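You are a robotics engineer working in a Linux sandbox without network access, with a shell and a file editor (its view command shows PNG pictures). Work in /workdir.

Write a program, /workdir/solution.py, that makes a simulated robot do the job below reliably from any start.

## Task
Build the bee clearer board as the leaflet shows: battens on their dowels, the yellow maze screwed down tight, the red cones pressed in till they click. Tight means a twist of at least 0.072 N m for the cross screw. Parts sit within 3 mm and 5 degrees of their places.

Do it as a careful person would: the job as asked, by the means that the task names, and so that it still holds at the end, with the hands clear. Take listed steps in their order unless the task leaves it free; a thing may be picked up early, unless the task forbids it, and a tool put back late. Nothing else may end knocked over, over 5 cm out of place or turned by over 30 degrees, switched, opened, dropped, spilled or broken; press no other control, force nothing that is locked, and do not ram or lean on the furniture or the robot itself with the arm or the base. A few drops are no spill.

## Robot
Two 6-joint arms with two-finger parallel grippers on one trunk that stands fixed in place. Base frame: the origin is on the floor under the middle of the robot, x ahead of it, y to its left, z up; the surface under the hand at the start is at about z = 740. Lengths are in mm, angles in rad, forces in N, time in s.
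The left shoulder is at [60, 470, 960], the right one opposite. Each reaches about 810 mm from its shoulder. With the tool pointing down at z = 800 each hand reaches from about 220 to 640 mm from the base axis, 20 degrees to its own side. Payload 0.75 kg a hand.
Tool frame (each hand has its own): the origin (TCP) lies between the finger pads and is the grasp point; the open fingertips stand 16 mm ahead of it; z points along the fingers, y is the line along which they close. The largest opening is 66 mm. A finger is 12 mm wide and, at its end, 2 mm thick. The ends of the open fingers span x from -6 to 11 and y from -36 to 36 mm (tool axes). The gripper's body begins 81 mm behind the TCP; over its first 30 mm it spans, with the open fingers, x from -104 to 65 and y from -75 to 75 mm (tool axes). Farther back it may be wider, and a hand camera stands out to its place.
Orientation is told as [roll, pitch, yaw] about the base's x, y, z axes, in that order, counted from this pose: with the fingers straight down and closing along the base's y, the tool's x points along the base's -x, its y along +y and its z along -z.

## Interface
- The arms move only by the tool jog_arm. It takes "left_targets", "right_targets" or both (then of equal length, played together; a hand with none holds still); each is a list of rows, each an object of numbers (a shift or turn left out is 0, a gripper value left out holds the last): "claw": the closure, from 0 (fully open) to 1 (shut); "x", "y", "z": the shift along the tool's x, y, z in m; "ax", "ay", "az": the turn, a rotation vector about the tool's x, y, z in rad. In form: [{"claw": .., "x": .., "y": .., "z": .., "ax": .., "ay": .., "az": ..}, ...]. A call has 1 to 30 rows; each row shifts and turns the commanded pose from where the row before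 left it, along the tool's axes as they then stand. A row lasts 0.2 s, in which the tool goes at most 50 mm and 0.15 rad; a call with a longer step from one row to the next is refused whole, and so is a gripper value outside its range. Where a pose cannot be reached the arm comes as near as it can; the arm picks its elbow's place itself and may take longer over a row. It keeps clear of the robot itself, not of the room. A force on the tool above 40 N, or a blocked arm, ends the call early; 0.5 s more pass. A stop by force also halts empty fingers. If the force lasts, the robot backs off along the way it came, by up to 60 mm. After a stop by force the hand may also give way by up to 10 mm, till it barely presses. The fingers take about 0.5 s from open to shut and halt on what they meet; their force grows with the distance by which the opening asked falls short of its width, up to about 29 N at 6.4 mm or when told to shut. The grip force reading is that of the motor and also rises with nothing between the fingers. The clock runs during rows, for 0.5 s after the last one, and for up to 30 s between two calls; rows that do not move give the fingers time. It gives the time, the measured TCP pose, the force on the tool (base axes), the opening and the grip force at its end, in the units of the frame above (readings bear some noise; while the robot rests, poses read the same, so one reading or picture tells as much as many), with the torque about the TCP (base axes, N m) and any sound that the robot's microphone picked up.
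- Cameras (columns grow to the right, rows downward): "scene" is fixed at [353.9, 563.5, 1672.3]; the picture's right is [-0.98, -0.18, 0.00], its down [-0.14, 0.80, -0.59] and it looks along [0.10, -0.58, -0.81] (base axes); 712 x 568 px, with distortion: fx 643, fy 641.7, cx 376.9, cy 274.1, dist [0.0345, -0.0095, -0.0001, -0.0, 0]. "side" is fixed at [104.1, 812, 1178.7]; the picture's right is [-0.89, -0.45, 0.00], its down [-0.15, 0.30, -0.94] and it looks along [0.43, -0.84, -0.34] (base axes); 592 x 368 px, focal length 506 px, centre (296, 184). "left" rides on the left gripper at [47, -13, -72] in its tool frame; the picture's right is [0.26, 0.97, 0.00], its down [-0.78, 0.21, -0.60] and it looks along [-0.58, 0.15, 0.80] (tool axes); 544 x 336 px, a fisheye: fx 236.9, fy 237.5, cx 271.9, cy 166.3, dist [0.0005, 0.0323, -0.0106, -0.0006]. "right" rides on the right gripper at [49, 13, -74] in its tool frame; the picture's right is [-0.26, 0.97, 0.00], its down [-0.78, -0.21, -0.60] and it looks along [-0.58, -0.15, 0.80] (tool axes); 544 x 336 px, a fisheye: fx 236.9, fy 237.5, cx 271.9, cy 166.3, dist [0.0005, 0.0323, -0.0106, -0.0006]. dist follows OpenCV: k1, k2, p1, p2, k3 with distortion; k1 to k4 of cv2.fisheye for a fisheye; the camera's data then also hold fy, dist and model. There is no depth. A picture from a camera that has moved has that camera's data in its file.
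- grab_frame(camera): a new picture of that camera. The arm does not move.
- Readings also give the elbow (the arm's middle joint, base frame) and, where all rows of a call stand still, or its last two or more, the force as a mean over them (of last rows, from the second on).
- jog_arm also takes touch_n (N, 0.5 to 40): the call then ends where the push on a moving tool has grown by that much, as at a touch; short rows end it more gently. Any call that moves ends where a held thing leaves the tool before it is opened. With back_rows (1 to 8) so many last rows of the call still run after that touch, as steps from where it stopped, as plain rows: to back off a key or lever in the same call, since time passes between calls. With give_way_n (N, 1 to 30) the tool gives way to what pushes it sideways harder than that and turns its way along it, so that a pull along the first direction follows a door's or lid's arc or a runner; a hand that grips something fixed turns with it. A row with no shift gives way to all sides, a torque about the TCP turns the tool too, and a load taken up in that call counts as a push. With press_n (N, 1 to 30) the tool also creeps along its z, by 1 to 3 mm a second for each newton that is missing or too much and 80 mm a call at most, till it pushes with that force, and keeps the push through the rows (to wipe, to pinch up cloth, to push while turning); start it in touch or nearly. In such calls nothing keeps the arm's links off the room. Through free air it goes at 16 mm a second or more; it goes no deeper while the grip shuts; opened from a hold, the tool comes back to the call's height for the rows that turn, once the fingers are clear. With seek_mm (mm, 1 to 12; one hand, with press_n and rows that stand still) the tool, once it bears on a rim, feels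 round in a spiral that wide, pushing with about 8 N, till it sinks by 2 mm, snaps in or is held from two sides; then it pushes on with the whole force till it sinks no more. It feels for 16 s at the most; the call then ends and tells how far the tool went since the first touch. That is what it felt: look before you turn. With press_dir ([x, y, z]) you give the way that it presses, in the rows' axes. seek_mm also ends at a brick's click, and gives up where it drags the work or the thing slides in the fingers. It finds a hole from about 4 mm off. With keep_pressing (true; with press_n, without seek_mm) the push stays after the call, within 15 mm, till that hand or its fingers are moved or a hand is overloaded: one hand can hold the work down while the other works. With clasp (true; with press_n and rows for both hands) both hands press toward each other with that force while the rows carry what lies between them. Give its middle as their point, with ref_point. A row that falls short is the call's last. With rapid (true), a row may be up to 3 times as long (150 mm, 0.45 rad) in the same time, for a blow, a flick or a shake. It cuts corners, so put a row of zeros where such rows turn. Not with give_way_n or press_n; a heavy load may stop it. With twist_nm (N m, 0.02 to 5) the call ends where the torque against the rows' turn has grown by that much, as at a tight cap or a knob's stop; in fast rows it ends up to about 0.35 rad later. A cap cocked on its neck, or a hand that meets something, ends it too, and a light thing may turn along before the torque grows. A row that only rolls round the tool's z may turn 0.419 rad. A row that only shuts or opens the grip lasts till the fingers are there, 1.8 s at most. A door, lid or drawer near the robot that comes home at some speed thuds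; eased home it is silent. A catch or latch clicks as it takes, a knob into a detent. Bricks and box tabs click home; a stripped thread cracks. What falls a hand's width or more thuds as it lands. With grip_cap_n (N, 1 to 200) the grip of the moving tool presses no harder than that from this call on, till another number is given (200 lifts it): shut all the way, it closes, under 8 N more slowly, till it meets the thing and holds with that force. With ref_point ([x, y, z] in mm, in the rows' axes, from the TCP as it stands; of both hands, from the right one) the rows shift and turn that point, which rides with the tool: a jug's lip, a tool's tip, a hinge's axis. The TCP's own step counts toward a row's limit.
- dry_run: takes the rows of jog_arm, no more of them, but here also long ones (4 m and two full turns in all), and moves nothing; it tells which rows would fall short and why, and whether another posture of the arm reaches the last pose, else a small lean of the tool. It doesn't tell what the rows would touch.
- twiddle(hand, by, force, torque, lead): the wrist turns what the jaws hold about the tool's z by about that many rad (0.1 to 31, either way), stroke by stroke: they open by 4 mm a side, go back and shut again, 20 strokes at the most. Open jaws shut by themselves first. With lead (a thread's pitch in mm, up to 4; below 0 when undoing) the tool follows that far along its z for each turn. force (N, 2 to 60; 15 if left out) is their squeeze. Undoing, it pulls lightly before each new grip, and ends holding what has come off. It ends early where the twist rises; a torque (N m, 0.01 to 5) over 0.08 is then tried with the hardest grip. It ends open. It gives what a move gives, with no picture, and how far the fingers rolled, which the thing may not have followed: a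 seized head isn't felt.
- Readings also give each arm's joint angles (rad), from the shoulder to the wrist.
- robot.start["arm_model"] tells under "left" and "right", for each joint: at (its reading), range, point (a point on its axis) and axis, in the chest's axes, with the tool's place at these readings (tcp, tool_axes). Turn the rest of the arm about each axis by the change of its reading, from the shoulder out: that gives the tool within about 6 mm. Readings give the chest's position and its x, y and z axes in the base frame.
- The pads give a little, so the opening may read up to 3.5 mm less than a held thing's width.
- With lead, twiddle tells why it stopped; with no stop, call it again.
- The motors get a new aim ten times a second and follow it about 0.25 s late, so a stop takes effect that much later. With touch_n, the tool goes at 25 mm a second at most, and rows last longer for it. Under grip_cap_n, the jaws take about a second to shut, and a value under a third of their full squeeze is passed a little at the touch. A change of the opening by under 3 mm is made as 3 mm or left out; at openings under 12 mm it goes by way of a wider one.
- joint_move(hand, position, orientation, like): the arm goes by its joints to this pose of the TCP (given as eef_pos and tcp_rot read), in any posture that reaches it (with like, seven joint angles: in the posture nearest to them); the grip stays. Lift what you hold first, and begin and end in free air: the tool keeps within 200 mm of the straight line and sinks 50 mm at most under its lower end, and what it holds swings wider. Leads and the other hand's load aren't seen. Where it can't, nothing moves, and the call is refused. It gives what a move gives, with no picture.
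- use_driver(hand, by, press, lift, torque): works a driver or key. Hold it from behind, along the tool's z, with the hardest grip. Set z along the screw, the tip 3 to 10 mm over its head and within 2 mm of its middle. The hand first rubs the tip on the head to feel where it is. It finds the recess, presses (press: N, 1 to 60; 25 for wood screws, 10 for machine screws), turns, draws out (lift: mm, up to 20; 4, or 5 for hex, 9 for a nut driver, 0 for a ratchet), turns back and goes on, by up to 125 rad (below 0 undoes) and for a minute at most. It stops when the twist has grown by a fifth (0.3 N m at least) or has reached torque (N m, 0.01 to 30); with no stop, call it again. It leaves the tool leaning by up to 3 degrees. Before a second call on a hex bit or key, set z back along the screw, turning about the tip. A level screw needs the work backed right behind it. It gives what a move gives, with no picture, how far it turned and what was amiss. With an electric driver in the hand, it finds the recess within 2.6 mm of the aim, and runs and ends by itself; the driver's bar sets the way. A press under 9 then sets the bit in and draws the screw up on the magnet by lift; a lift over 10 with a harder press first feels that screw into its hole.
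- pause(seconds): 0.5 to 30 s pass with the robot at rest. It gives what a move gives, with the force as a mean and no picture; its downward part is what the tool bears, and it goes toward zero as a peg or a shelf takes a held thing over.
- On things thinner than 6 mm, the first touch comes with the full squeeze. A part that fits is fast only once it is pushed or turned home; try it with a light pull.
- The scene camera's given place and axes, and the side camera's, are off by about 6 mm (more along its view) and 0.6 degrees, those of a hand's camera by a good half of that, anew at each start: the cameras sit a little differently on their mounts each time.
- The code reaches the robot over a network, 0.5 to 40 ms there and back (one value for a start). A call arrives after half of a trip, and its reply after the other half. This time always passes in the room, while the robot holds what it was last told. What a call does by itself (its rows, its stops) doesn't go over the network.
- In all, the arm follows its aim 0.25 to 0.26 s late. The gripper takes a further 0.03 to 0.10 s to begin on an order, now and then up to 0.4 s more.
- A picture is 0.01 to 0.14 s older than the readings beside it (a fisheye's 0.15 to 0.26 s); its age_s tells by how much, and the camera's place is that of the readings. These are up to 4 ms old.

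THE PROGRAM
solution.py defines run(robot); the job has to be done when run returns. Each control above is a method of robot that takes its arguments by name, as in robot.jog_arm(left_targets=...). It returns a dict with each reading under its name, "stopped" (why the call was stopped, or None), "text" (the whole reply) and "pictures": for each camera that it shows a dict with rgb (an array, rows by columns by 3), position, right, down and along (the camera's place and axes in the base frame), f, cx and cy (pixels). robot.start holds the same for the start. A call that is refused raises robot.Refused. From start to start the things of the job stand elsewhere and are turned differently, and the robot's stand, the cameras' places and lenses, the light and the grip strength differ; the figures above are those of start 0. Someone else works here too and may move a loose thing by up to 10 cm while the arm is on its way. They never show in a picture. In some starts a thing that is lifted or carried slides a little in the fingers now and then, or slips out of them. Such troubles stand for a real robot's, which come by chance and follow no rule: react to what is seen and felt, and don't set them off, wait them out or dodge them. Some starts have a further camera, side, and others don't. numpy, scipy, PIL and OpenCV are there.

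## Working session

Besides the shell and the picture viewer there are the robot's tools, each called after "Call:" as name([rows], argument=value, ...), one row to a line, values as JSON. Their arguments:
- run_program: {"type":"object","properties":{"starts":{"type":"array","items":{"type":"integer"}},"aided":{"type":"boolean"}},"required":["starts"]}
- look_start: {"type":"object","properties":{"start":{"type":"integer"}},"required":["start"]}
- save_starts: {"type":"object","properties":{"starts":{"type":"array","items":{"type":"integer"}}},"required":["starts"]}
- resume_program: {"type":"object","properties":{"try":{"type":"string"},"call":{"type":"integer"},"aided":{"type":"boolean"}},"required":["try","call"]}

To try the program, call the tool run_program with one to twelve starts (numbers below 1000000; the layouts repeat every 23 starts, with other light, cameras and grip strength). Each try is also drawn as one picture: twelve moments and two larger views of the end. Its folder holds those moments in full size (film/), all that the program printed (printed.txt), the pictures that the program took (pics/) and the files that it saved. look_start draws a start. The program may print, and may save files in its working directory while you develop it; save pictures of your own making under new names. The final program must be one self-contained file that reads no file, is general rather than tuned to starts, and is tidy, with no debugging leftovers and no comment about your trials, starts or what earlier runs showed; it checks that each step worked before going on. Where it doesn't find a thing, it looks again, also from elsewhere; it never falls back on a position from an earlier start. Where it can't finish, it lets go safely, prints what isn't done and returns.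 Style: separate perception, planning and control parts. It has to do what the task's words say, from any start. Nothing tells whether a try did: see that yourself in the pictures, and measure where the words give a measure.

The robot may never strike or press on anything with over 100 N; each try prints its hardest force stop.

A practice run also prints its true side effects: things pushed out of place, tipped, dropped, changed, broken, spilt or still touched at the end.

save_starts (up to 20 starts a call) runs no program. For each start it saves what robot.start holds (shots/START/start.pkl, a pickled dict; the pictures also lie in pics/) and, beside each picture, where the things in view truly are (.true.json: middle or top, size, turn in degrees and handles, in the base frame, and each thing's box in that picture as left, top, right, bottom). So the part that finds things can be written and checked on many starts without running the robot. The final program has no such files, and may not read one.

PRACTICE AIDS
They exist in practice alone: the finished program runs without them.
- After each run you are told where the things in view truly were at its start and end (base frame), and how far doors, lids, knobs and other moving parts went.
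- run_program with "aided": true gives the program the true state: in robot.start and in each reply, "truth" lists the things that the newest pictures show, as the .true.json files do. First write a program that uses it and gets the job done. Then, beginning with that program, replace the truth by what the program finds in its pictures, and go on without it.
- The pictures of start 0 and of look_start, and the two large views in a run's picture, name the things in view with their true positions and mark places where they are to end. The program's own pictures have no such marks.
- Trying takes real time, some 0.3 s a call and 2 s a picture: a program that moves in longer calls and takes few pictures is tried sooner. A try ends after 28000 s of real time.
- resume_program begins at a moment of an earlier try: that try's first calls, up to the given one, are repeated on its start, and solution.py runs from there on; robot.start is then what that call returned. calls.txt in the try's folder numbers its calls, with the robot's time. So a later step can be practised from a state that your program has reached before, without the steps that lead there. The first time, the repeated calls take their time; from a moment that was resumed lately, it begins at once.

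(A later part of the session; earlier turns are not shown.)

```bash
cd /workdir && cat src/00_head.py src/10_geometry.py src/20_shapes.py
```

```text
"""Builds the bee clearer board with two soft arms and their hand cameras.

The leaflet's order is kept: long battens, short battens, maze, screws, cones.
The file has these parts: geometry and the parts' shapes, perception (fitting the shapes to
pictures), planning (reach, grips, free room), control (moving the arms) and the job itself.
Lengths are in mm and angles in rad.
"""
import collections
import contextlib
import functools
import itertools
import re

import cv2
import numpy as np
from scipy import ndimage
from scipy.spatial.transform import Rotation


# ======================================================================================
# Geometry
# ======================================================================================

EX, EY, EZ = np.eye(3)
DOWN = np.diag([-1.0, 1.0, -1.0])          # the tool's axes with the fingers straight down
HANDS = ("left", "right")
deg = np.radians


def rot(vector):
    return cv2.Rodrigues(np.asarray(vector, float))[0]


def rotvec(matrix):
    return Rotation.from_matrix(matrix).as_rotvec()


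def rot_y(angle):
    c, s = np.cos(angle), np.sin(angle)
    return np.array([[c, 0, s], [0, 1, 0], [-s, 0, c]])


def rot_z(angle):
    c, s = np.cos(angle), np.sin(angle)
    return np.array([[c, -s, 0], [s, c, 0], [0, 0, 1]])


def pose(position=(0, 0, 0), axes=None):
    """A 4 x 4 pose from a position and a rotation matrix."""
    result = np.eye(4)
    result[:3, 3] = position
    if axes is not None:
        result[:3, :3] = axes
    return result


def flat_pose(x, y, z, yaw):
    return pose((x, y, z), rot_z(yaw))


def inverse(frame):
    return pose(-frame[:3, :3].T @ frame[:3, 3], frame[:3, :3].T)


def apply(frame, points):
    return np.asarray(points, float) @ frame[:3, :3].T + frame[:3, 3]


def shifted(frame, shift):
    return pose(frame[:3, 3] + shift, frame[:3, :3])


def nudged(frame, twist):
    """The frame shifted by twist[:3] and turned about its origin by twist[3:] (outer axes)."""
    return pose(frame[:3, 3] + twist[:3], rot(twist[3:]) @ frame[:3, :3])


def raised(frame, height):
    return shifted(frame, height * EZ)


def twist_between(start, end):
    return np.r_[end[:3, 3] - start[:3, 3], rotvec(end[:3, :3] @ start[:3, :3].T)]


def yaw_of(frame):
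    return np.arctan2(frame[1, 0], frame[0, 0])


def heading_of(vector):
    return np.arctan2(vector[1], vector[0])


def tilt_of(frame):
    return np.arccos(np.clip(frame[2, 2], -1, 1))


def circle(count):
    return np.arange(count) * 2 * np.pi / count


def wrap(angle, period=2 * np.pi):
    return (angle + period / 2) % period - period / 2


def norm(vectors):
    return np.sqrt(np.einsum("...i,...i", vectors, vectors))


def cross(a, b):
    a, b = np.asarray(a), np.asarray(b)
    return a[..., [1, 2, 0]] * b[..., [2, 0, 1]] - a[..., [2, 0, 1]] * b[..., [1, 2, 0]]


def unit(vectors):
    return vectors / np.maximum(norm(vectors), 1e-9)[..., None]


def tool_axes(yaw, lean=0.0):
    """Fingers down, their tips swung by lean away from the camera's side, then turned by yaw."""
    return rot_z(yaw) @ rot_y(-lean) @ DOWN


class Kinematics:
    """One arm's chain: waist, shoulder, elbow and a three-joint wrist."""

    UPPER, FORE, HAND = np.array([60.0, 0.0, 300.0]), 300.0, 199.7
    TURNING = [0, 1, 3, 4, 5, 6]

    def __init__(self, model, chest):
        self.shoulder = np.array(model["point"][1]) + chest
        mirror = np.sign(model["axis"][0][2])
        self.signs = np.array([mirror, 1, 1, mirror, 1, mirror])
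        ranges = np.sort(np.array(model["range"])[self.TURNING] * self.signs[:, None], axis=1)
        self.low, self.high = ranges.T

    def joints(self, reading):
        return np.array(reading)[self.TURNING] * self.signs

    def chain(self, q):
        """The tool's pose, and a point on each joint's axis with that axis."""
        waist = rot_z(q[0])
        elbow = self.shoulder + waist @ rot_y(q[1]) @ self.UPPER
        fore = waist @ rot_y(q[1] + q[2])
        wrist = elbow + self.FORE * fore[:, 2]
        rolled = fore @ rot_z(q[3])
        axes = rolled @ rot_y(q[4]) @ rot_z(q[5])
        points = np.array([self.shoulder, self.shoulder, elbow, wrist, wrist, wrist])
        directions = np.array([EZ, waist[:, 1], waist[:, 1], fore[:, 2], rolled[:, 1], axes[:, 2]])
        return pose(wrist + self.HAND * axes[:, 2], axes), points, directions

    def forward(self, q):
        return self.chain(q)[0]

    def jacobian(self, q):
        tool, points, directions = self.chain(q)
        return np.hstack([cross(directions, tool[:3, 3] - points), directions]).T

    def postures(self, tools):
        """The joint angles for tool poses, and how far each puts the wrist from the shoulder."""
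        wrist = tools[..., :3, 3] - self.HAND * tools[..., :3, 2] - self.shoulder
        upper, span = norm(self.UPPER), norm(wrist)
        bend = np.arccos(np.clip((span ** 2 - upper ** 2 - self.FORE ** 2) / (2 * upper * self.FORE), -1, 1))
        kink = np.arctan2(self.UPPER[0], self.UPPER[2])
        waist = np.arctan2(wrist[..., 1], wrist[..., 0])
        lift = (np.arctan2(norm(wrist[..., :2]), wrist[..., 2]) - kink
                - np.arctan2(self.FORE * np.sin(bend), upper + self.FORE * np.cos(bend)))
        fore = Rotation.from_euler("ZY", np.stack([waist, lift + bend + kink], -1).reshape(-1, 2))
        rest = fore.inv().as_matrix().reshape(*waist.shape, 3, 3) @ tools[..., :3, :3]
        return np.stack([waist, lift, bend + kink, np.arctan2(rest[..., 1, 2], rest[..., 0, 2]),
                         np.arccos(np.clip(rest[..., 2, 2], -1, 1)),
                         np.arctan2(rest[..., 2, 1], -rest[..., 2, 0])], -1), span


class Lens:
    """Maps between a camera's own axes and its pixels."""

    def __init__(self, picture):
        self.focal = np.array([picture["f"], picture.get("fy", picture["f"])], float)
        self.centre = np.array([picture["cx"], picture["cy"]], float)
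        self.dist = np.array(picture.get("dist", np.zeros(5)), float)
        self.fisheye = picture.get("model") == "fisheye"
        self.size = np.array(picture["rgb"].shape[1::-1])

    def _fisheye_radius(self, angle):
        k, a2 = self.dist, angle * angle
        return angle * (1 + a2 * (k[0] + a2 * (k[1] + a2 * (k[2] + a2 * k[3]))))

    def _distort(self, xy):
        k, (x, y) = self.dist, np.moveaxis(xy, -1, 0)
        r2 = np.minimum(x * x + y * y, 1.5)
        radial = 1 + r2 * (k[0] + r2 * (k[1] + r2 * k[4]))
        return np.stack([x * radial + 2 * k[2] * x * y + k[3] * (r2 + 2 * x * x),
                         y * radial + k[2] * (r2 + 2 * y * y) + 2 * k[3] * x * y], -1)

    def project(self, points):
        if self.fisheye:
            off_axis = np.maximum(norm(points[..., :2]), 1e-9)
            angle = np.minimum(np.arctan2(off_axis, points[..., 2]), 1.5)
            xy = points[..., :2] * (self._fisheye_radius(angle) / off_axis)[..., None]
        else:
            xy = self._distort(points[..., :2] / np.maximum(points[..., 2:], 1.0))
        return xy * self.focal + self.centre

    def rays(self, pixels):
        target = (np.asarray(pixels, float) - self.centre) / self.focal
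        if self.fisheye:
            radius = angle = norm(target)
            for _ in range(8):
                angle = angle + radius - self._fisheye_radius(angle)
            return np.concatenate([unit(target) * np.sin(angle)[..., None],
                                   np.cos(angle)[..., None]], -1)
        xy = target
        for _ in range(8):
            xy = xy + target - self._distort(xy)
        return unit(np.concatenate([xy, np.ones_like(xy[..., :1])], -1))


def told_camera_pose(picture):
    axes = np.array([picture["right"], picture["down"], picture["along"]], float).T
    u, _, vt = np.linalg.svd(axes)
    return pose(picture["position"], u @ vt)


def told_tool_pose(reply, hand):
    turn = Rotation.from_euler("xyz", reply[hand + "_tcp_rot"]).as_matrix()
    return pose(reply[hand + "_eef_pos"], turn @ DOWN)


# ======================================================================================
# The parts' shapes
# ======================================================================================
# A shape gives the edges that an eye sees as rows of (point, span, outward direction, tone) in
# its own axes, and blocks that tell what it hides.
# A tone weighs red, green and blue so that the part is higher than what lies outside the edge.

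TABLE = 740.0
PALE = np.array([0.35, 0.25, 0.4])
DARK = -PALE
ORANGE = np.array([0.9, -0.35, -0.9])
LIT = np.array([0.9, 0.0, -0.9])
BROWN = np.array([1.0, 0.0, -1.5])
YELLOW = np.array([0.5, 0.5, -0.9])
STEEL = np.array([-0.6, -0.6, 0.5])
RED = np.array([0.9, -0.9, 0.0])


def line(start, end, outward, tone, step=3.0, weight=1.0):
    start, end = np.array(start, float), np.array(end, float)
    count = max(int(norm(end - start) / step), 2)
    edges = np.empty((count, 4, 3))
    edges[:, 0] = start + (np.arange(count)[:, None] + 0.5) / count * (end - start)
    edges[:, 1:] = weight * (end - start) / count, outward, tone
    return edges


def ring(centre, radius, side, tone, count=20, weight=1.0):
    """A level circle: side is 1 round a disc and -1 round a hole."""
    angles = circle(count)
    radial = np.stack([np.cos(angles), np.sin(angles), 0 * angles], 1)
    spans = cross(EZ, radial) * weight * 2 * np.pi * radius / count
    return np.stack([centre + radius * radial, spans, side * radial, np.tile(tone, (count, 1))], 1)


def wall(start, end, bottom, top, eye, tone, step=3.0, shaded=True):
    """The edges of an upright face whose outside is on the right of the way from start to end.

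    A face that is turned to the eye shows its foot, and also its brow if it is shaded.
    """
    outward = cross(unit(np.array([*end, 0.0]) - (*start, 0)), EZ)
    facing = (eye - (*start, 0)) @ outward > 0
    heights = (top,) if not facing else (bottom, top) if shaded else (bottom,)
    return np.concatenate([line((*start, z), (*end, z), outward, tone, step, 1 / len(heights))
                           for z in heights])


def sides(corners):
    return zip(corners, corners[1:] + corners[:1])


def rectangle(half_length, half_width):
    return [(half_length, -half_width), (half_length, half_width),
            (-half_length, half_width), (-half_length, -half_width)]


def blocked(eye, points, blocks, margin):
    """Which points are hidden from the eye by blocks that are grown by margin."""
    sight = points - eye
    sight[np.abs(sight) < 1e-9] = 1e-9
    low = (blocks[:, None, 0] - margin - eye) / sight
    high = (blocks[:, None, 1] + margin - eye) / sight
    enter, leave = np.minimum(low, high).max(-1), np.maximum(low, high).min(-1)
    return ((enter < leave) & (enter < 1) & (leave > 0)).any(0)


def moved_edges(frame, edges):
    result = edges.copy()
    result[:, :3] = edges[:, :3] @ frame[:3, :3].T
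    result[:, 0] += frame[:3, 3]
    return result


def turned_silhouette(sections, eye, tone, step=2.0, foot=(0, 0, 0)):
    """The silhouette of a turned body, made of sections (z0, radius0, z1, radius1)."""
    eye = eye - foot
    towards, distance = unit(eye * [1, 1, 0]), max(norm(eye[:2]), 1e-6)
    pieces = []
    for z0, r0, z1, r1 in sections:
        slope = (r1 - r0) / (z1 - z0)
        grazing = (r0 + slope * (eye[2] - z0)) / distance
        for side in (1, -1) if abs(grazing) < 1 else ():
            radial = rot_z(side * np.arccos(grazing)) @ towards
            pieces.append(line(r0 * radial + z0 * EZ, r1 * radial + z1 * EZ,
                               radial - slope * EZ, tone, step))
        for z, radius in ((z0, r0), (z1, r1)):
            rim = ring(z * EZ, radius, 1, tone, int(max(12, 2 * np.pi * radius / step)))
            rim[:, 2] = unit(cross(rim[:, 1], rim[:, 0] - eye))
            centre = (z0 + z1) / 2 * EZ
            rim[:, 2] *= np.sign(np.sum(rim[:, 2] * (rim[:, 0] - centre), 1))[:, None]
            pieces.append(rim)
    edges = np.concatenate(pieces)
    sight = edges[:, 0] + 0.3 * unit(edges[:, 2]) - eye
    rise, clear = np.where(np.abs(sight[:, 2]) < 1e-6, 1e-6, sight[:, 2]), True
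    for z0, r0, z1, r1 in sections:
        first, last = np.clip(np.sort([(z0 - eye[2]) / rise, (z1 - eye[2]) / rise], axis=0), 0.5, 1.5)
        along = eye + np.linspace(first, last, 30)[..., None] * sight
        inside = norm(along[..., :2]) < r0 + (r1 - r0) / (z1 - z0) * (along[..., 2] - z0)
        clear &= ~(inside.any(0) & (last > first))
    return moved_edges(pose(foot), edges[clear])


def turned_blocks(sections):
    return np.array([[(-r, -r, z0), (r, r, z1)] for z0, r0, z1, r1 in sections
                     for r in [0.45 * (r0 + r1)]])


class Board:
    """Origin in the middle of the top face, x along the length."""

    name = "board"
    HALF, THICK = np.array([260.0, 105.0]), 9.0
    DOWEL, DOWEL_HEIGHT = np.array([250.0, 95.0]), 17.0
    PEG, PEG_HEIGHT, INSERT = 42.0, 7.0, 70.0
    CONE_HOLES = [(x, y) for x in (170.0, -170.0) for y in (38.0, -38.0)]

    def __init__(self):
        self.dowels = [np.array([sx * self.DOWEL[0], sy * self.DOWEL[1], 0])
                       for sx in (1, -1) for sy in (1, -1)]
        self.pegs = [side * self.PEG * EX for side in (1, -1)]
        self.flat = np.concatenate(
            [wall(a, b, 0, 0, np.zeros(3), PALE, 4) for a, b in sides(rectangle(*self.HALF))]
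            + [ring(np.zeros(3), 14.0, -1, PALE)]
            + [ring(np.array([x, y, 0]), 13.0, -1, PALE) for x, y in self.CONE_HOLES]
            + [ring(side * self.INSERT * EX, 5.0, 1, -EZ, 12) for side in (1, -1)])
        self.blocks = np.array(
            [[(*-self.HALF, -self.THICK), (*self.HALF, 0)]]
            + [[at - (3, 3, 0), at + (3, 3, self.DOWEL_HEIGHT)] for at in self.dowels]
            + [[at - (2.5, 2.5, 0), at + (2.5, 2.5, self.PEG_HEIGHT)] for at in self.pegs])

    def edges(self, eye):
        return self.flat[~blocked(eye, self.flat[:, 0], self.blocks[1:], 0.5)]


class Batten:
    """Origin in the middle of the underside, x along the length; each end is halved."""

    WIDTH, HEIGHT, LAP, HOLE = 20.0, 18.0, 20.4, 3.2
    GRIPPED = (14, 22)

    def __init__(self, name, length, laps_below):
        self.name, self.half, self.pitch = name, length / 2, length / 2 - 10
        self.shoulder, w, h = self.half - self.LAP, self.WIDTH / 2, self.HEIGHT
        self.lap = (0, h / 2) if laps_below else (h / 2, h)
        self.holes = np.array([(side * self.pitch, 0, self.lap[0]) for side in (1, -1)])
        self.blocks = np.array([[(-self.shoulder, -w, 0), (self.shoulder, w, h)],
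                                [(self.shoulder, -w, self.lap[0]), (self.half, w, self.lap[1])],
                                [(-self.half, -w, self.lap[0]), (-self.shoulder, w, self.lap[1])]])

    def _one_half(self, eye):
        w, s, e = self.WIDTH / 2, self.shoulder, self.half
        lap = [(s, -w), (e, -w), (e, w), (s, w)]
        return np.concatenate(
            [wall(a, b, *self.lap, eye, ORANGE, 2, shaded=False) for a, b in zip(lap, lap[1:])]
            + [wall(a, b, 0, self.HEIGHT, eye, ORANGE, 4, shaded=False)
               for a, b in (((0, -w), (s, -w)), ((s, w), (0, w)))]
            + [ring(np.array([self.pitch, 0, self.lap[1]]), self.HOLE, -1, LIT, 14)])

    def edges(self, eye):
        turn = pose(axes=rot_z(np.pi))
        edges = np.concatenate([self._one_half(eye), moved_edges(turn, self._one_half(apply(turn, eye)))])
        return edges[~blocked(eye, edges[:, 0], self.blocks, -0.3)]


class Maze:
    """Origin in the middle of the underside, x along the length."""

    name = "maze"
    HEIGHT, PEG_HOLE, SCREW_HOLE = 10.0, 2.5, 2.45
    GRIPPED = (50, 58)
    CORNERS = [(82, -9), (82, 9), (18, 28), (-18, 28), (-82, 9), (-82, -9), (-18, -28), (18, -28)]

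    def __init__(self):
        self.holes = np.array([side * Board.PEG * EX for side in (1, -1)])
        self.rings = [ring(np.array([side * x, 0, self.HEIGHT]), radius, -1, YELLOW, 12, 2)
                      for side in (1, -1)
                      for x, radius in ((Board.PEG, self.PEG_HOLE), (Board.INSERT, self.SCREW_HOLE))]
        self.blocks = np.array([[(-x, -y, 0), (x, y, self.HEIGHT)]
                                for x, y in ((82, 12), (68, 17), (50, 23), (30, 28))], float)

    def edges(self, eye):
        return np.concatenate([wall(a, b, 0, self.HEIGHT, eye, YELLOW) for a, b in sides(self.CORNERS)]
                              + self.rings)


class Cone:
    """Origin in the middle of the flange's underside, z towards the tip."""

    name = "cone"
    COLLAR, FLANGE, BAND, TIP = 6.2, 2.0, 13.3, 45.8
    LYING_TILT, LYING_HEIGHT = deg(106.5), 17.0
    SECTIONS = [(-COLLAR, 12.4, 0, 12.4), (0, 17.9, FLANGE, 17.9), (FLANGE, 14.7, BAND, 14.1),
                (BAND, 14.0, 30, 9.2), (30, 9.2, TIP, 4.7)]
    GRIPPED = (22, 38)
    blocks, holes = turned_blocks(SECTIONS), np.array([-COLLAR * EZ])

    def edges(self, eye):
        return turned_silhouette(self.SECTIONS, eye, RED)


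class Screw:
    """Origin in the middle of the head's underside, z up."""

    name = "screw"
    LENGTH, HEAD, HEAD_RADIUS, PITCH = 16.0, 4.0, 4.3, 0.8
    STANDING = 5.0                          # how proud its head stands when the thread first bears
    SECTIONS = [(-LENGTH, 1.8, 0.8 - LENGTH, 2.3), (0.8 - LENGTH, 2.3, 0, 2.3),
                (0, HEAD_RADIUS, 3.0, HEAD_RADIUS), (3.0, HEAD_RADIUS, HEAD, 3.5)]
    GRIPPED = (5.5, 10)
    blocks, holes = turned_blocks(SECTIONS[1:]), np.array([-LENGTH * EZ])

    def edges(self, eye):
        return turned_silhouette(self.SECTIONS, eye, STEEL, 0.8)


class ScrewBlock:
    """The block that the screws stand in. Origin in the middle of its underside."""

    name = "screw block"
    HALF, HEIGHT = (42.0, 13.0), 12.0
    SCREWS = [np.array([x, 0, 20.0]) for x in (22.0, -22.0)]
    SCREW_BLOCKS = np.array([[at - (4, 4, 8), at + (4, 4, 4)] for at in SCREWS])
    blocks = np.array([[(-42, -13, 0), (42, 13, HEIGHT)]])

    def edges(self, eye):
        edges = np.concatenate([wall(a, b, 0, self.HEIGHT, eye, BROWN, 2.5, shaded=False)
                                for a, b in sides(rectangle(*self.HALF))])
        return edges[~blocked(eye, edges[:, 0], self.SCREW_BLOCKS, 1.0)]


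class Fingers:
    """The two fingers in the tool's axes; a finger's y counts from its pad."""

    TIP, PAD_MIDDLE, WIDEST = 16.0, 2.7, 66.0
    PAD = np.array([PAD_MIDDLE, 0, 10])
    LINES = [((8.68, 3.03, 14), (18.42, 23.3, -34), (1, 0.5, 0.3), 1.8),
             ((-3.26, 0.53, 11), (-23.31, 5.99, -45), (-1, -0.3, 0.3), 2.0),
             ((2, 0, 16), (7.5, 0, 16), (0, -0.3, 1), 0.7)]
    # Convex pieces, each between two rectangles (z, least x, most x, least y, most y).
    PIECES = [((16, -2.5, 8.4, 0, 2.4), (-38, -21, 19.3, 4, 25)),
              ((-38, -21, 20, 4, 25), (-48, -25, 27, 5, 27)),
              ((-48, -25, 27, 5, 27), (-58, -25, 27, 5, 26)),
              ((-58, -25, 24, 5, 26), (-80, -25, 23, 5, 25))]

    def __init__(self, opening):
        self.opening = opening

    def _on_both(self, points):
        points = np.asarray(points, float) + (0, self.opening / 2, 0)
        return [points, points * (1, -1, 1)]

    def edges(self, eye):
        return np.concatenate([
            line(*ends, np.multiply(outward, (1, side, 1)), DARK, step)
            for start, end, outward, step in self.LINES
            for ends, side in zip(self._on_both([start, end]), (1, -1))])

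    def hulls(self, layers=5):
        """Points that span each convex piece of each finger."""
        return [hull for low, high in self.PIECES for hull in self._on_both(
            [(x, y, z) for z, x0, x1, y0, y1 in np.linspace(low, high, layers)
             for x in np.linspace(x0, x1, 3) for y in (y0, y1)])]


BOARD, MAZE, CONE, SCREW, BLOCK = Board(), Maze(), Cone(), Screw(), ScrewBlock()
LONG = Batten("long batten", 520.0, laps_below=True)
SHORT = Batten("short batten", 210.0, laps_below=False)


Slot = collections.namedtuple("Slot", "name shape seats")       # seats: alike poses in the board's axes
SLOTS = (
    [Slot(f"{side} long batten", LONG, [pose((0, y, 0))])
     for side, y in (("near", Board.DOWEL[1]), ("far", -Board.DOWEL[1]))]
    + [Slot(f"{side} short batten", SHORT, [flat_pose(x, 0, 0, yaw) for yaw in deg([90, -90])])
       for side, x in (("left", Board.DOWEL[0]), ("right", -Board.DOWEL[0]))]
    + [Slot("maze", MAZE, [flat_pose(0, 0, 0, yaw) for yaw in circle(2)])]
    + [Slot(f"{side} screw", SCREW, [flat_pose(x, 0, Maze.HEIGHT, yaw) for yaw in circle(24)])
       for side, x in (("left", Board.INSERT), ("right", -Board.INSERT))]
    + [Slot(f"cone {number + 1}", CONE, [flat_pose(x, y, 0, yaw) for yaw in circle(12)])
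       for number, (x, y) in enumerate(Board.CONE_HOLES)])


class Lump:
    """Something that is only to be kept clear of."""

    name = "obstacle"

    def __init__(self, low, high):
        self.blocks = np.array([[low, high]], float)


class Part:
    """A thing and where it is thought to be. It may ride on a carrier: the board or a hand."""

    def __init__(self, shape, local, carrier=None):
        self.shape, self.local, self.carrier = shape, local, carrier
        self.seat = None                    # its place on the board, once it is fitted there

    @property
    def frame(self):
        return self.local if self.carrier is None else self.carrier.frame @ self.local

    @frame.setter
    def frame(self, frame):
        self.local = frame if self.carrier is None else inverse(self.carrier.frame) @ frame

    def ride(self, carrier):
        frame, self.carrier = self.frame, carrier
        self.frame = frame


def hidden(eye, points, parts):
    """Which points the parts hide from the eye, or touch; the board only hides."""
    result = np.zeros(len(points), bool)
    for part in parts:
        local = inverse(part.frame)
        result |= blocked(apply(local, eye), apply(local, points), part.shape.blocks,
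                          -0.9 if part.shape is BOARD else 0.9)
    return result


class Assembly:
    """The board with the parts that are fitted to it, as one shape."""

    def __init__(self, fitted):
        self.pieces = [Part(BOARD, pose())] + [Part(part.shape, part.local) for part in fitted]

    def edges(self, eye):
        visible = []
        for piece in self.pieces:
            if piece.shape not in (CONE, SCREW):
                edges = moved_edges(piece.frame, piece.shape.edges(apply(inverse(piece.frame), eye)))
                others = [other for other in self.pieces if other is not piece]
                visible.append(edges[~hidden(eye, edges[:, 0], others)])
        return np.concatenate(visible)


def squared_up(shape, frame):
    """The pose, with a tilted cone spun about its axis till its y is level."""
    if shape is not CONE or tilt_of(frame) < 0.15:
        return frame
    return pose(frame[:3, 3], rot_z(heading_of(frame[:3, 2])) @ rot_y(tilt_of(frame)))


def lying_cone(point, heading):
    """A cone that lies with its band over a point of a level face, the tip towards heading."""
    axes = rot_z(heading) @ rot_y(Cone.LYING_TILT)
    return pose(point + Cone.LYING_HEIGHT * EZ - 10 * axes[:, 2] * (1, 1, 0), axes)


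def is_lying(frame):
    return tilt_of(frame) > 0.6
```

```bash
cd /workdir && cat src/50_plan.py
```

```text
# ======================================================================================
# Planning: free room and reach
# ======================================================================================

def box_points(low, high, step):
    """Points on a box's faces."""
    axes = [np.linspace(a, b, int(np.ceil((b - a) / step)) + 1) for a, b in zip(low, high)]
    points = np.stack(np.meshgrid(*axes), -1).reshape(-1, 3)
    return points[(np.isclose(points, low) | np.isclose(points, high)).any(1)]


@functools.cache
def outline_points(shape):
    return np.concatenate([box_points(low, high, 12) for low, high in shape.blocks])


@functools.cache
def hand_points(opening):
    """Points on the hand in the tool's axes, and the room that each of them wants to spare."""
    fingers = np.concatenate(Fingers(opening).hulls(12)[:2] + Fingers(opening).hulls(2)[2:])
    body = np.concatenate([box_points((-104, -75, -111), (65, 75, -81), 18),
                           box_points((36, -34, -100), (66, 34, -64), 15),
                           box_points((-45, -45, -240), (45, 45, -111), 45)])
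    return np.concatenate([fingers, body]), np.r_[np.zeros(len(fingers)), np.full(len(body), 6.0)]


class Room:
    """The table top and all that stands on it or next to it."""

    WALL_GAP = 20.0

    def __init__(self):
        self.things = []
        self.front, self.right = 0.0, -1000.0       # the table's edges
        self.trunk = Part(Lump((-400, -700, 0), (205, 700, 840)), pose())

    def of(self, shape):
        return [thing for thing in self.things if thing.shape is shape]

    @staticmethod
    def distances(points, things):
        """How far each point is from the nearest of the things, up to 60; below 0 inside one."""
        gaps = np.full(len(points), 60.0)
        for thing in things:
            local, blocks = apply(inverse(thing.frame), points), thing.shape.blocks
            near = np.all((local > blocks[:, 0].min(0) - 60) & (local < blocks[:, 1].max(0) + 60), 1)
            if near.any():
                beyond = np.maximum(blocks[:, None, 0] - local[near], local[near] - blocks[:, None, 1])
                distances = norm(np.maximum(beyond, 0)) + np.minimum(beyond.max(-1), 0)
                gaps[near] = np.minimum(gaps[near], distances.min(0))
        return gaps

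    def gaps(self, points, ignore=()):
        """How far each point is from the nearest thing or the wall, the table aside."""
        things = [thing for thing in self.things + [self.trunk] if thing not in ignore]
        return np.minimum(self.distances(points, things), points[:, 1] - (self.right - self.WALL_GAP))

    def hand_gap(self, tool, opening, ignore=()):
        points, spare = hand_points(round(opening))
        points = apply(tool, points)
        return (np.minimum(self.gaps(points, ignore), points[:, 2] - TABLE) - spare).min()

    def crowding(self, tool, opening, ignore):
        """The cost of the hand's nearness to things; a light brush is allowed."""
        gap = self.hand_gap(tool, opening, ignore)
        if gap < -3:
            return np.inf
        beside = self.hand_gap(raised(tool, 4), opening, ignore) if gap < 6 else gap
        return max(2.5 - gap, 0) ** 2 / 2 + max(6 - beside, 0) ** 2 / 12

    def on_table(self, points, margin):
        return np.all(points[..., :2] > (self.front + margin, self.right + margin), -1)


class FreeRoom:
    """How much room there is for a part round each point of the table and of the board's top."""

    CELL = 6.0
    MARKS = np.array([(x, y, 14) for x, y in Board.CONE_HOLES + [(0, 0)]]
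                     + [(x, y, 3) for x, y, _ in BOARD.dowels + BOARD.pegs])

    def __init__(self, room, board, part, reserved=()):
        self.corner = np.array([room.front, room.right])
        axes = [np.arange(low, high, self.CELL) for low, high in zip(self.corner, (720, 560))]
        self.points = np.stack(np.meshgrid(*axes, [TABLE], indexing="ij"), -1)[:, :, 0].copy()
        points = self.points.reshape(-1, 3)
        local = apply(inverse(board.frame), points)[:, :2]
        beyond = np.abs(local) - Board.HALF
        outside = norm(np.maximum(beyond, 0)) + np.minimum(beyond.max(1), 0)
        points[outside < 0, 2] += Board.THICK
        others = [thing for thing in room.things if thing not in (part, board)] + list(reserved)
        self.gaps = np.min([np.abs(outside), room.distances(points + 3 * EZ, others),
                            (points[:, :2] - self.corner - (15, 45)).min(1),
                            (norm(local[:, None] - self.MARKS[:, :2]) - self.MARKS[:, 2]).min(1)],
                           0).reshape(self.points.shape[:2])

    def spots(self, radius):
        return self.points[::3, ::3][self.gaps[::3, ::3] > radius]

    def beds(self, shape):
        """Poses in which a part could lie with room for the fingers round it."""
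        if shape is CONE:
            return np.array([lying_cone(spot, heading) for spot in self.spots(38) for heading in circle(12)])
        length, width, _ = shape.blocks[:, 1].max(0)
        spots, beds = self.spots(width + 14), []
        for yaw in circle(24):
            middle_line = spots[:, None] + np.linspace(-1, 1, 13)[:, None] * (length - width / 2) * rot_z(yaw)[:, 0]
            cells = np.moveaxis((middle_line[..., :2] - self.corner) / self.CELL, -1, 0)
            gaps = ndimage.map_coordinates(self.gaps, cells, order=1).min(1)
            beds += [pose(spot, rot_z(yaw)) for spot in spots[gaps > 24]]
        return np.array(beds)


def strain(arm, tools):
    """How ill tool poses suit an arm; infinite for those out of its reach."""
    q, span = arm.model.postures(tools)
    swivel, bend, roll = np.abs(q[..., 3]), q[..., 4], np.abs(q[..., 5])
    excess = np.stack([(span - 553) / 20, (290 - span) / 30, (q[..., 1] - 1.07) / 0.05, (0.6 - bend) / 0.17,
                       (bend - 1.7) / 0.17, (swivel - 0.4) / 0.8, (roll - 2.2) / 0.28], -1)
    return np.where(excess.max(-1) > 2.15, np.inf, np.square(np.maximum(excess, 0)).sum(-1))


def looking_at(arm, point, distance, turn=0.0):
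    """An easy tool pose from which the hand's camera sees the point, or None."""
    heading = heading_of(point - arm.shoulder)
    outward = rot_z(heading)
    axes = [outward @ rot_y(-lean) @ rot_z(turn) @ DOWN for lean in deg(np.arange(-20, 50, 5))]
    tools = np.array([pose(point - own @ (np.array([48, 0, -74]) + distance * unit(np.array([-0.45, 0, 0.9]))), own)
                      for own in axes])
    costs = strain(arm, tools) + 4 * (1 + tools[:, 2, 2]) + np.where(tools[:, 2, 3] < TABLE + 90, np.inf, 0)
    return tools[costs.argmin()] if np.isfinite(costs.min()) else None


def route(arm, goal, room, load):
    """Joint angles that lead to the goal, with the shoulder lifted on the way as far as is needed."""
    ignore = [] if load is None else [load]

    def gap(q):
        tool = arm.model.tool(q)
        hand = room.hand_gap(tool, arm.opening, ignore)
        if load is None:
            return hand
        points = apply(tool @ load.local, outline_points(load.shape))
        return min(hand, room.gaps(points, ignore).min(), points[:, 2].min() - TABLE)

    steps = 3 + int(np.abs(goal - arm.q) @ (600, 600, 500, 200, 200, 150) / 35)
    wanted = min(15, gap(arm.q) - 2, gap(goal) - 2) if steps < 6 else 15
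    best = (-np.inf, None)
    for lift in (0, 0.03, 0.06, 0.1, 0.15, 0.22, 0.3):
        ends = np.array([arm.q, goal]) - lift * np.eye(6)[1]
        least = min(map(gap, np.linspace(*ends, steps)))
        best = max(best, (least - 20 * lift, lift))
        if least >= wanted:
            break
    return [goal] if best[1] == 0 else [*(np.array([arm.q, goal]) - best[1] * np.eye(6)[1]), goal]


# ======================================================================================
# Planning: grips and moves
# ======================================================================================

Grip = collections.namedtuple("Grip", "tool opening cost")        # the tool in the part's axes
Move = collections.namedtuple("Move", "cost arm grip target")


def fingertips_at(point, axes):
    """The tool pose at which the fingertips' lowest corner is level with the point."""
    corner = 5.5 * abs(axes[2, 0]) * EZ
    return pose(point + corner - axes @ (Fingers.PAD_MIDDLE, 0, Fingers.TIP), axes)


def batten_grips(batten, insets=(44,)):
    """Grips across a batten, with the camera over the nearer end."""
    return [Grip(fingertips_at(rot_z(turn) @ (inset - batten.half, 0, 3.5), tool_axes(turn, deg(lean))),
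                 opening, ((lean - 10) / 18) ** 2 + (inset - insets[0]) / 40 + (32 - opening) / 6)
            for turn in (0, np.pi) for lean in range(-30, 51, 10) for inset in insets
            for opening in (32, 26)]


def maze_grips():
    return [Grip(fingertips_at(np.array([x, 0, 2.5]), tool_axes(turn, deg(lean))), 65,
                 (lean / 18) ** 2 + abs(x) / 20)
            for turn in (0, np.pi) for lean in range(-30, 41, 10) for x in (0, -10, 10)]


def screw_grips():
    return [Grip(fingertips_at(-0.8 * EZ, tool_axes(turn, deg(lean))), 20, (lean / 18) ** 2)
            for turn in circle(24) for lean in range(0, 46, 4)]


def standing_cone_grips():
    """Grips from above that bring the fingertips down on the flange."""
    return [Grip(fingertips_at((Cone.FLANGE + 1.0) * EZ, tool_axes(turn, deg(lean))), 44, (lean / 8) ** 2)
            for turn in circle(24) for lean in range(0, 21, 4)]


def lying_cone_grip(turn, lean, roll=0.0, cost=0.0):
    """A grip on the band. With turn pi the camera is on the tip's side."""
    axes = rot_z(roll) @ rot_y(-Cone.LYING_TILT) @ tool_axes(turn, lean)
    return Grip(pose(10.5 * EZ - axes @ Fingers.PAD, axes), 46, cost)


def carrying_cone_grips():
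    return [lying_cone_grip(turn, deg(lean), deg(roll), (lean / 25) ** 2 + (roll / 12) ** 2)
            for turn in (0, np.pi) for lean in range(-40, 51, 10) for roll in range(-30, 31, 10)]


def righting_cone_grips():
    """Grips from the tip's side, so that the cone can be swung upright."""
    return [lying_cone_grip(np.pi, deg(50)), lying_cone_grip(0, deg(-40), cost=1.0)]


def teetering_cone(point, heading, tilt):
    """A cone on its collar's rim, from where it falls upright."""
    axes = rot_z(heading) @ rot_y(tilt)
    return pose(point + Cone.COLLAR * axes[:, 2] + 12.4 * np.sin(tilt) * EZ, axes)


def at_rest(shape, frame):
    """The pose that a part comes to rest in; a teetering cone falls upright."""
    if shape is not CONE or is_lying(frame):
        return frame
    rim = apply(frame, -Cone.COLLAR * EZ)
    return pose(rim + (Cone.COLLAR - 12.4 * np.sin(tilt_of(frame))) * EZ)


def grips_for(shape, frame):
    if shape is CONE:
        return carrying_cone_grips() if is_lying(frame) else standing_cone_grips()
    return batten_grips(SHORT) if shape is SHORT else maze_grips() if shape is MAZE else screw_grips()


def grip_strains(arm, frames, grips):
    """For each pose of a part and each grip, how ill it suits the arm."""
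    tools = np.array([grip.tool for grip in grips])
    return strain(arm, np.array(frames)[:, None] @ tools) + [grip.cost for grip in grips]


def upright_strain(arms, points):
    """How ill it suits the better arm to reach the points from straight above."""
    return np.min([strain(arm, np.array([fingertips_at(point, tool_axes(heading_of(point - arm.shoulder)))
                                         for point in points])) for arm in arms], 0)


class Planner:
    """Chooses grips, resting places and the board's working place."""

    EASY = 7.0

    def __init__(self, arms, room, board):
        self.arms, self.room, self.board = arms, room, board

    def move(self, part, grips, targets, extra=0.0, start=None, accept=None, arms=None):
        """The easiest way for an arm to take the part to one of the targets, or None.

        Extra adds a cost to each target; accept may turn a target down; start replaces the part's pose.
        """
        arms, targets = arms or self.arms, np.array(targets)
        start = part.frame if start is None else start
        if not len(targets):
            return None
        costs = np.full((len(arms), len(grips), len(targets)), np.inf)
        for a, arm in enumerate(arms):
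            taking = grip_strains(arm, [start], grips)[0]
            for g in np.argsort(taking)[:min(np.isfinite(taking).sum(), 60)]:
                taking[g] += self.room.crowding(start @ grips[g].tool, grips[g].opening, [part])
                if np.isfinite(taking[g]):
                    costs[a, g] = taking[g] + strain(arm, targets @ grips[g].tool) + extra
        best, accepted, weighed = Move(np.inf, None, None, None), {}, 0
        for a, g, t in zip(*np.unravel_index(np.argsort(costs, axis=None), costs.shape)):
            if costs[a, g, t] >= best.cost - 0.2 or weighed > 400 or len(accepted) > 60:
                break
            if accepted.get(t, True):
                weighed += 1
                cost = costs[a, g, t] + self.room.crowding(targets[t] @ grips[g].tool, grips[g].opening, [part])
                if cost < best.cost and t not in accepted:
                    accepted[t] = accept is None or accept(targets[t])
                if cost < best.cost and accepted[t]:
                    best = Move(cost, arms[a], grips[g], targets[t])
        return best if best.arm is not None else None

    def two_handed(self, batten, target):
        """A grip near each end of a long batten that also suits its target, or None."""
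        chosen = {}
        for arm in self.arms:
            side = np.sign(arm.shoulder[1] * batten.frame[1, 0])
            own = [grip for grip in batten_grips(LONG, (44, 70, 110)) if grip.tool[0, 3] * side > 0]
            move = self.move(batten, own, [target], arms=[arm])
            note("two", arm.hand, move and move.cost)  # DEV
            if move is None:
                return None
            chosen[arm] = move.grip
        return chosen

    def fitting(self, part, slot, start=None):
        """The move that takes a part straight to its slot, or None."""
        targets = self.board.frame @ slot.seats @ pose(Screw.STANDING * EZ * (part.shape is SCREW))
        return self.move(part, grips_for(part.shape, pose()), targets, start=start)

    def _fitting_strain(self, slot, frames):
        """Roughly how hard it is to take a part from each of these poses to its slot."""
        grips, costs = grips_for(slot.shape, pose()), []
        for arm in self.arms:
            seating = grip_strains(arm, self.board.frame @ slot.seats, grips).min(0)
            easy = np.argsort(seating)[:16]
            costs.append((grip_strains(arm, frames, [grips[g] for g in easy]) + seating[easy]).min(1))
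        return np.min(costs, 0)

    def _nearby(self, part, frames, costs, count):
        """The cheapest of the poses and their costs, the way there included."""
        costs = costs + norm(frames[:, :3, 3] - part.frame[:3, 3]) / 150
        best = np.argsort(costs)[:min(count, np.isfinite(costs).sum())]
        return frames[best], costs[best]

    def relay(self, part, slot):
        """A move to a place from which the part can be fitted, or None."""
        free = FreeRoom(self.room, self.board, part)
        beds = free.beds(part.shape) if part.shape is not CONE else np.array(
            [pose(spot + Cone.COLLAR * EZ, rot_z(yaw)) for spot in free.spots(28) for yaw in circle(6)])
        if not len(beds):
            return None

        def can_be_fitted(bed):
            then = self.fitting(part, slot, bed)
            return then is not None and then.cost < self.EASY

        beds, costs = self._nearby(part, beds, self._fitting_strain(slot, beds), 900)
        return self.move(part, grips_for(part.shape, part.frame), beds, costs, accept=can_be_fitted)

    def righting(self, cone, slot, reserved=()):
        """The next move for a lying cone: upright, best within the slot's reach, or to where that can be done."""
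        free = FreeRoom(self.room, self.board, cone, reserved)
        spots = free.spots(28)
        if not len(spots):
            return None
        standing = np.array([pose(spot + Cone.COLLAR * EZ) for spot in spots])
        onward = upright_strain(self.arms, spots)
        if slot is not None:
            onward = np.minimum(onward + 3, self._fitting_strain(slot, standing))

        def swing(start):
            extra = onward + norm(spots - start[:3, 3]) / 150
            best = np.argsort(extra)[:20]
            targets = [teetering_cone(spot, heading, deg(16)) for spot in spots[best] for heading in circle(18)]
            return self.move(cone, righting_cone_grips(), targets, np.repeat(extra[best], 18), start)

        def can_be_righted(bed):
            then = swing(bed)
            return then is not None and then.cost < onward.min() + 6

        direct, beds = swing(cone.frame), free.beds(CONE)
        if not len(beds) or direct is not None and direct.cost < onward.min() + 7:
            return direct
        ease = np.min([grip_strains(arm, beds, righting_cone_grips()).min(1) for arm in self.arms], 0)
        beds, costs = self._nearby(cone, beds, ease, 600)
        return self.move(cone, carrying_cone_grips(), beds, costs, accept=can_be_righted) or direct

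    def clearing(self, part, reserved):
        """A move that takes a part out of reserved room, or None."""
        move = self.righting(part, None, reserved) if part.shape is CONE and is_lying(part.frame) else None
        free = FreeRoom(self.room, self.board, part, reserved)
        beds = free.beds(part.shape) if is_lying(part.frame) or part.shape is not CONE else np.array(
            [pose(spot + Cone.COLLAR * EZ, rot_z(yaw)) for spot in free.spots(28) for yaw in circle(6)])
        if move is not None or not len(beds):
            return move
        return self.move(part, grips_for(part.shape, part.frame), *self._nearby(part, beds, 0.0, 900))

    def board_way(self, place):
        """The room that the board and the fingers on it need on the way to a place."""
        twist, outline = twist_between(self.board.frame, place), Lump((-270, -115, -9), (270, 128, 40))
        return [Part(outline, nudged(self.board.frame, share * twist)) for share in np.linspace(0, 1, 7)]

    def intruders(self, way):
        """The things on the table that stand in a way."""
        def intrudes(thing):
            points = apply(thing.frame, outline_points(thing.shape))
            return self.room.distances(points, way).min() < min(self.room.distances(points, way[:1]).min() - 2, 0)

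        return [thing for thing in self.room.things if self.board not in (thing, thing.carrier) and intrudes(thing)]

    def working_place(self):
        """Where the board is to lie so that the arms reach all of it."""
        places = np.array([flat_pose(x, y, TABLE + Board.THICK, np.pi / 2)
                           for x in self.room.front + np.arange(97, 200, 12) for y in np.arange(-200, 30, 12)])
        costs = norm(places[:, :3, 3] - self.board.frame[:3, 3]) / 250
        screws = [screw.frame[:3, 3] for screw in self.room.of(SCREW)]
        fetcher = min(self.arms, key=lambda arm: sum(norm(screw - arm.shoulder) for screw in screws))
        for slot in SLOTS:
            seats = places @ slot.seats[0]
            if slot.shape is LONG:
                for arm in self.arms:
                    own = [grip for grip in batten_grips(LONG) if grip.tool[0, 3] * arm.shoulder[1] > 0]
                    costs += grip_strains(arm, seats, own).min(1)
            elif slot.shape in (SCREW, CONE):
                costs += upright_strain(self.arms, seats[:, :3, 3]) * (2 if slot.shape is SCREW else 1)
            if slot.shape is SCREW:
                costs += grip_strains(fetcher, seats, screw_grips()).min(1)
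        least, best = np.inf, self.board.frame
        for index in np.argsort(costs):
            if costs[index] >= least:
                break
            inside = [thing.shape for thing in self.intruders(self.board_way(places[index]))]
            cost = costs[index] + sum(1.5 if shape in (SHORT, MAZE, CONE) else 50 for shape in inside
                                      if shape is not LONG)
            if cost < least:
                least, best = cost, places[index]
        note("place", best[:2, 3], least)  # DEV
        return best
```

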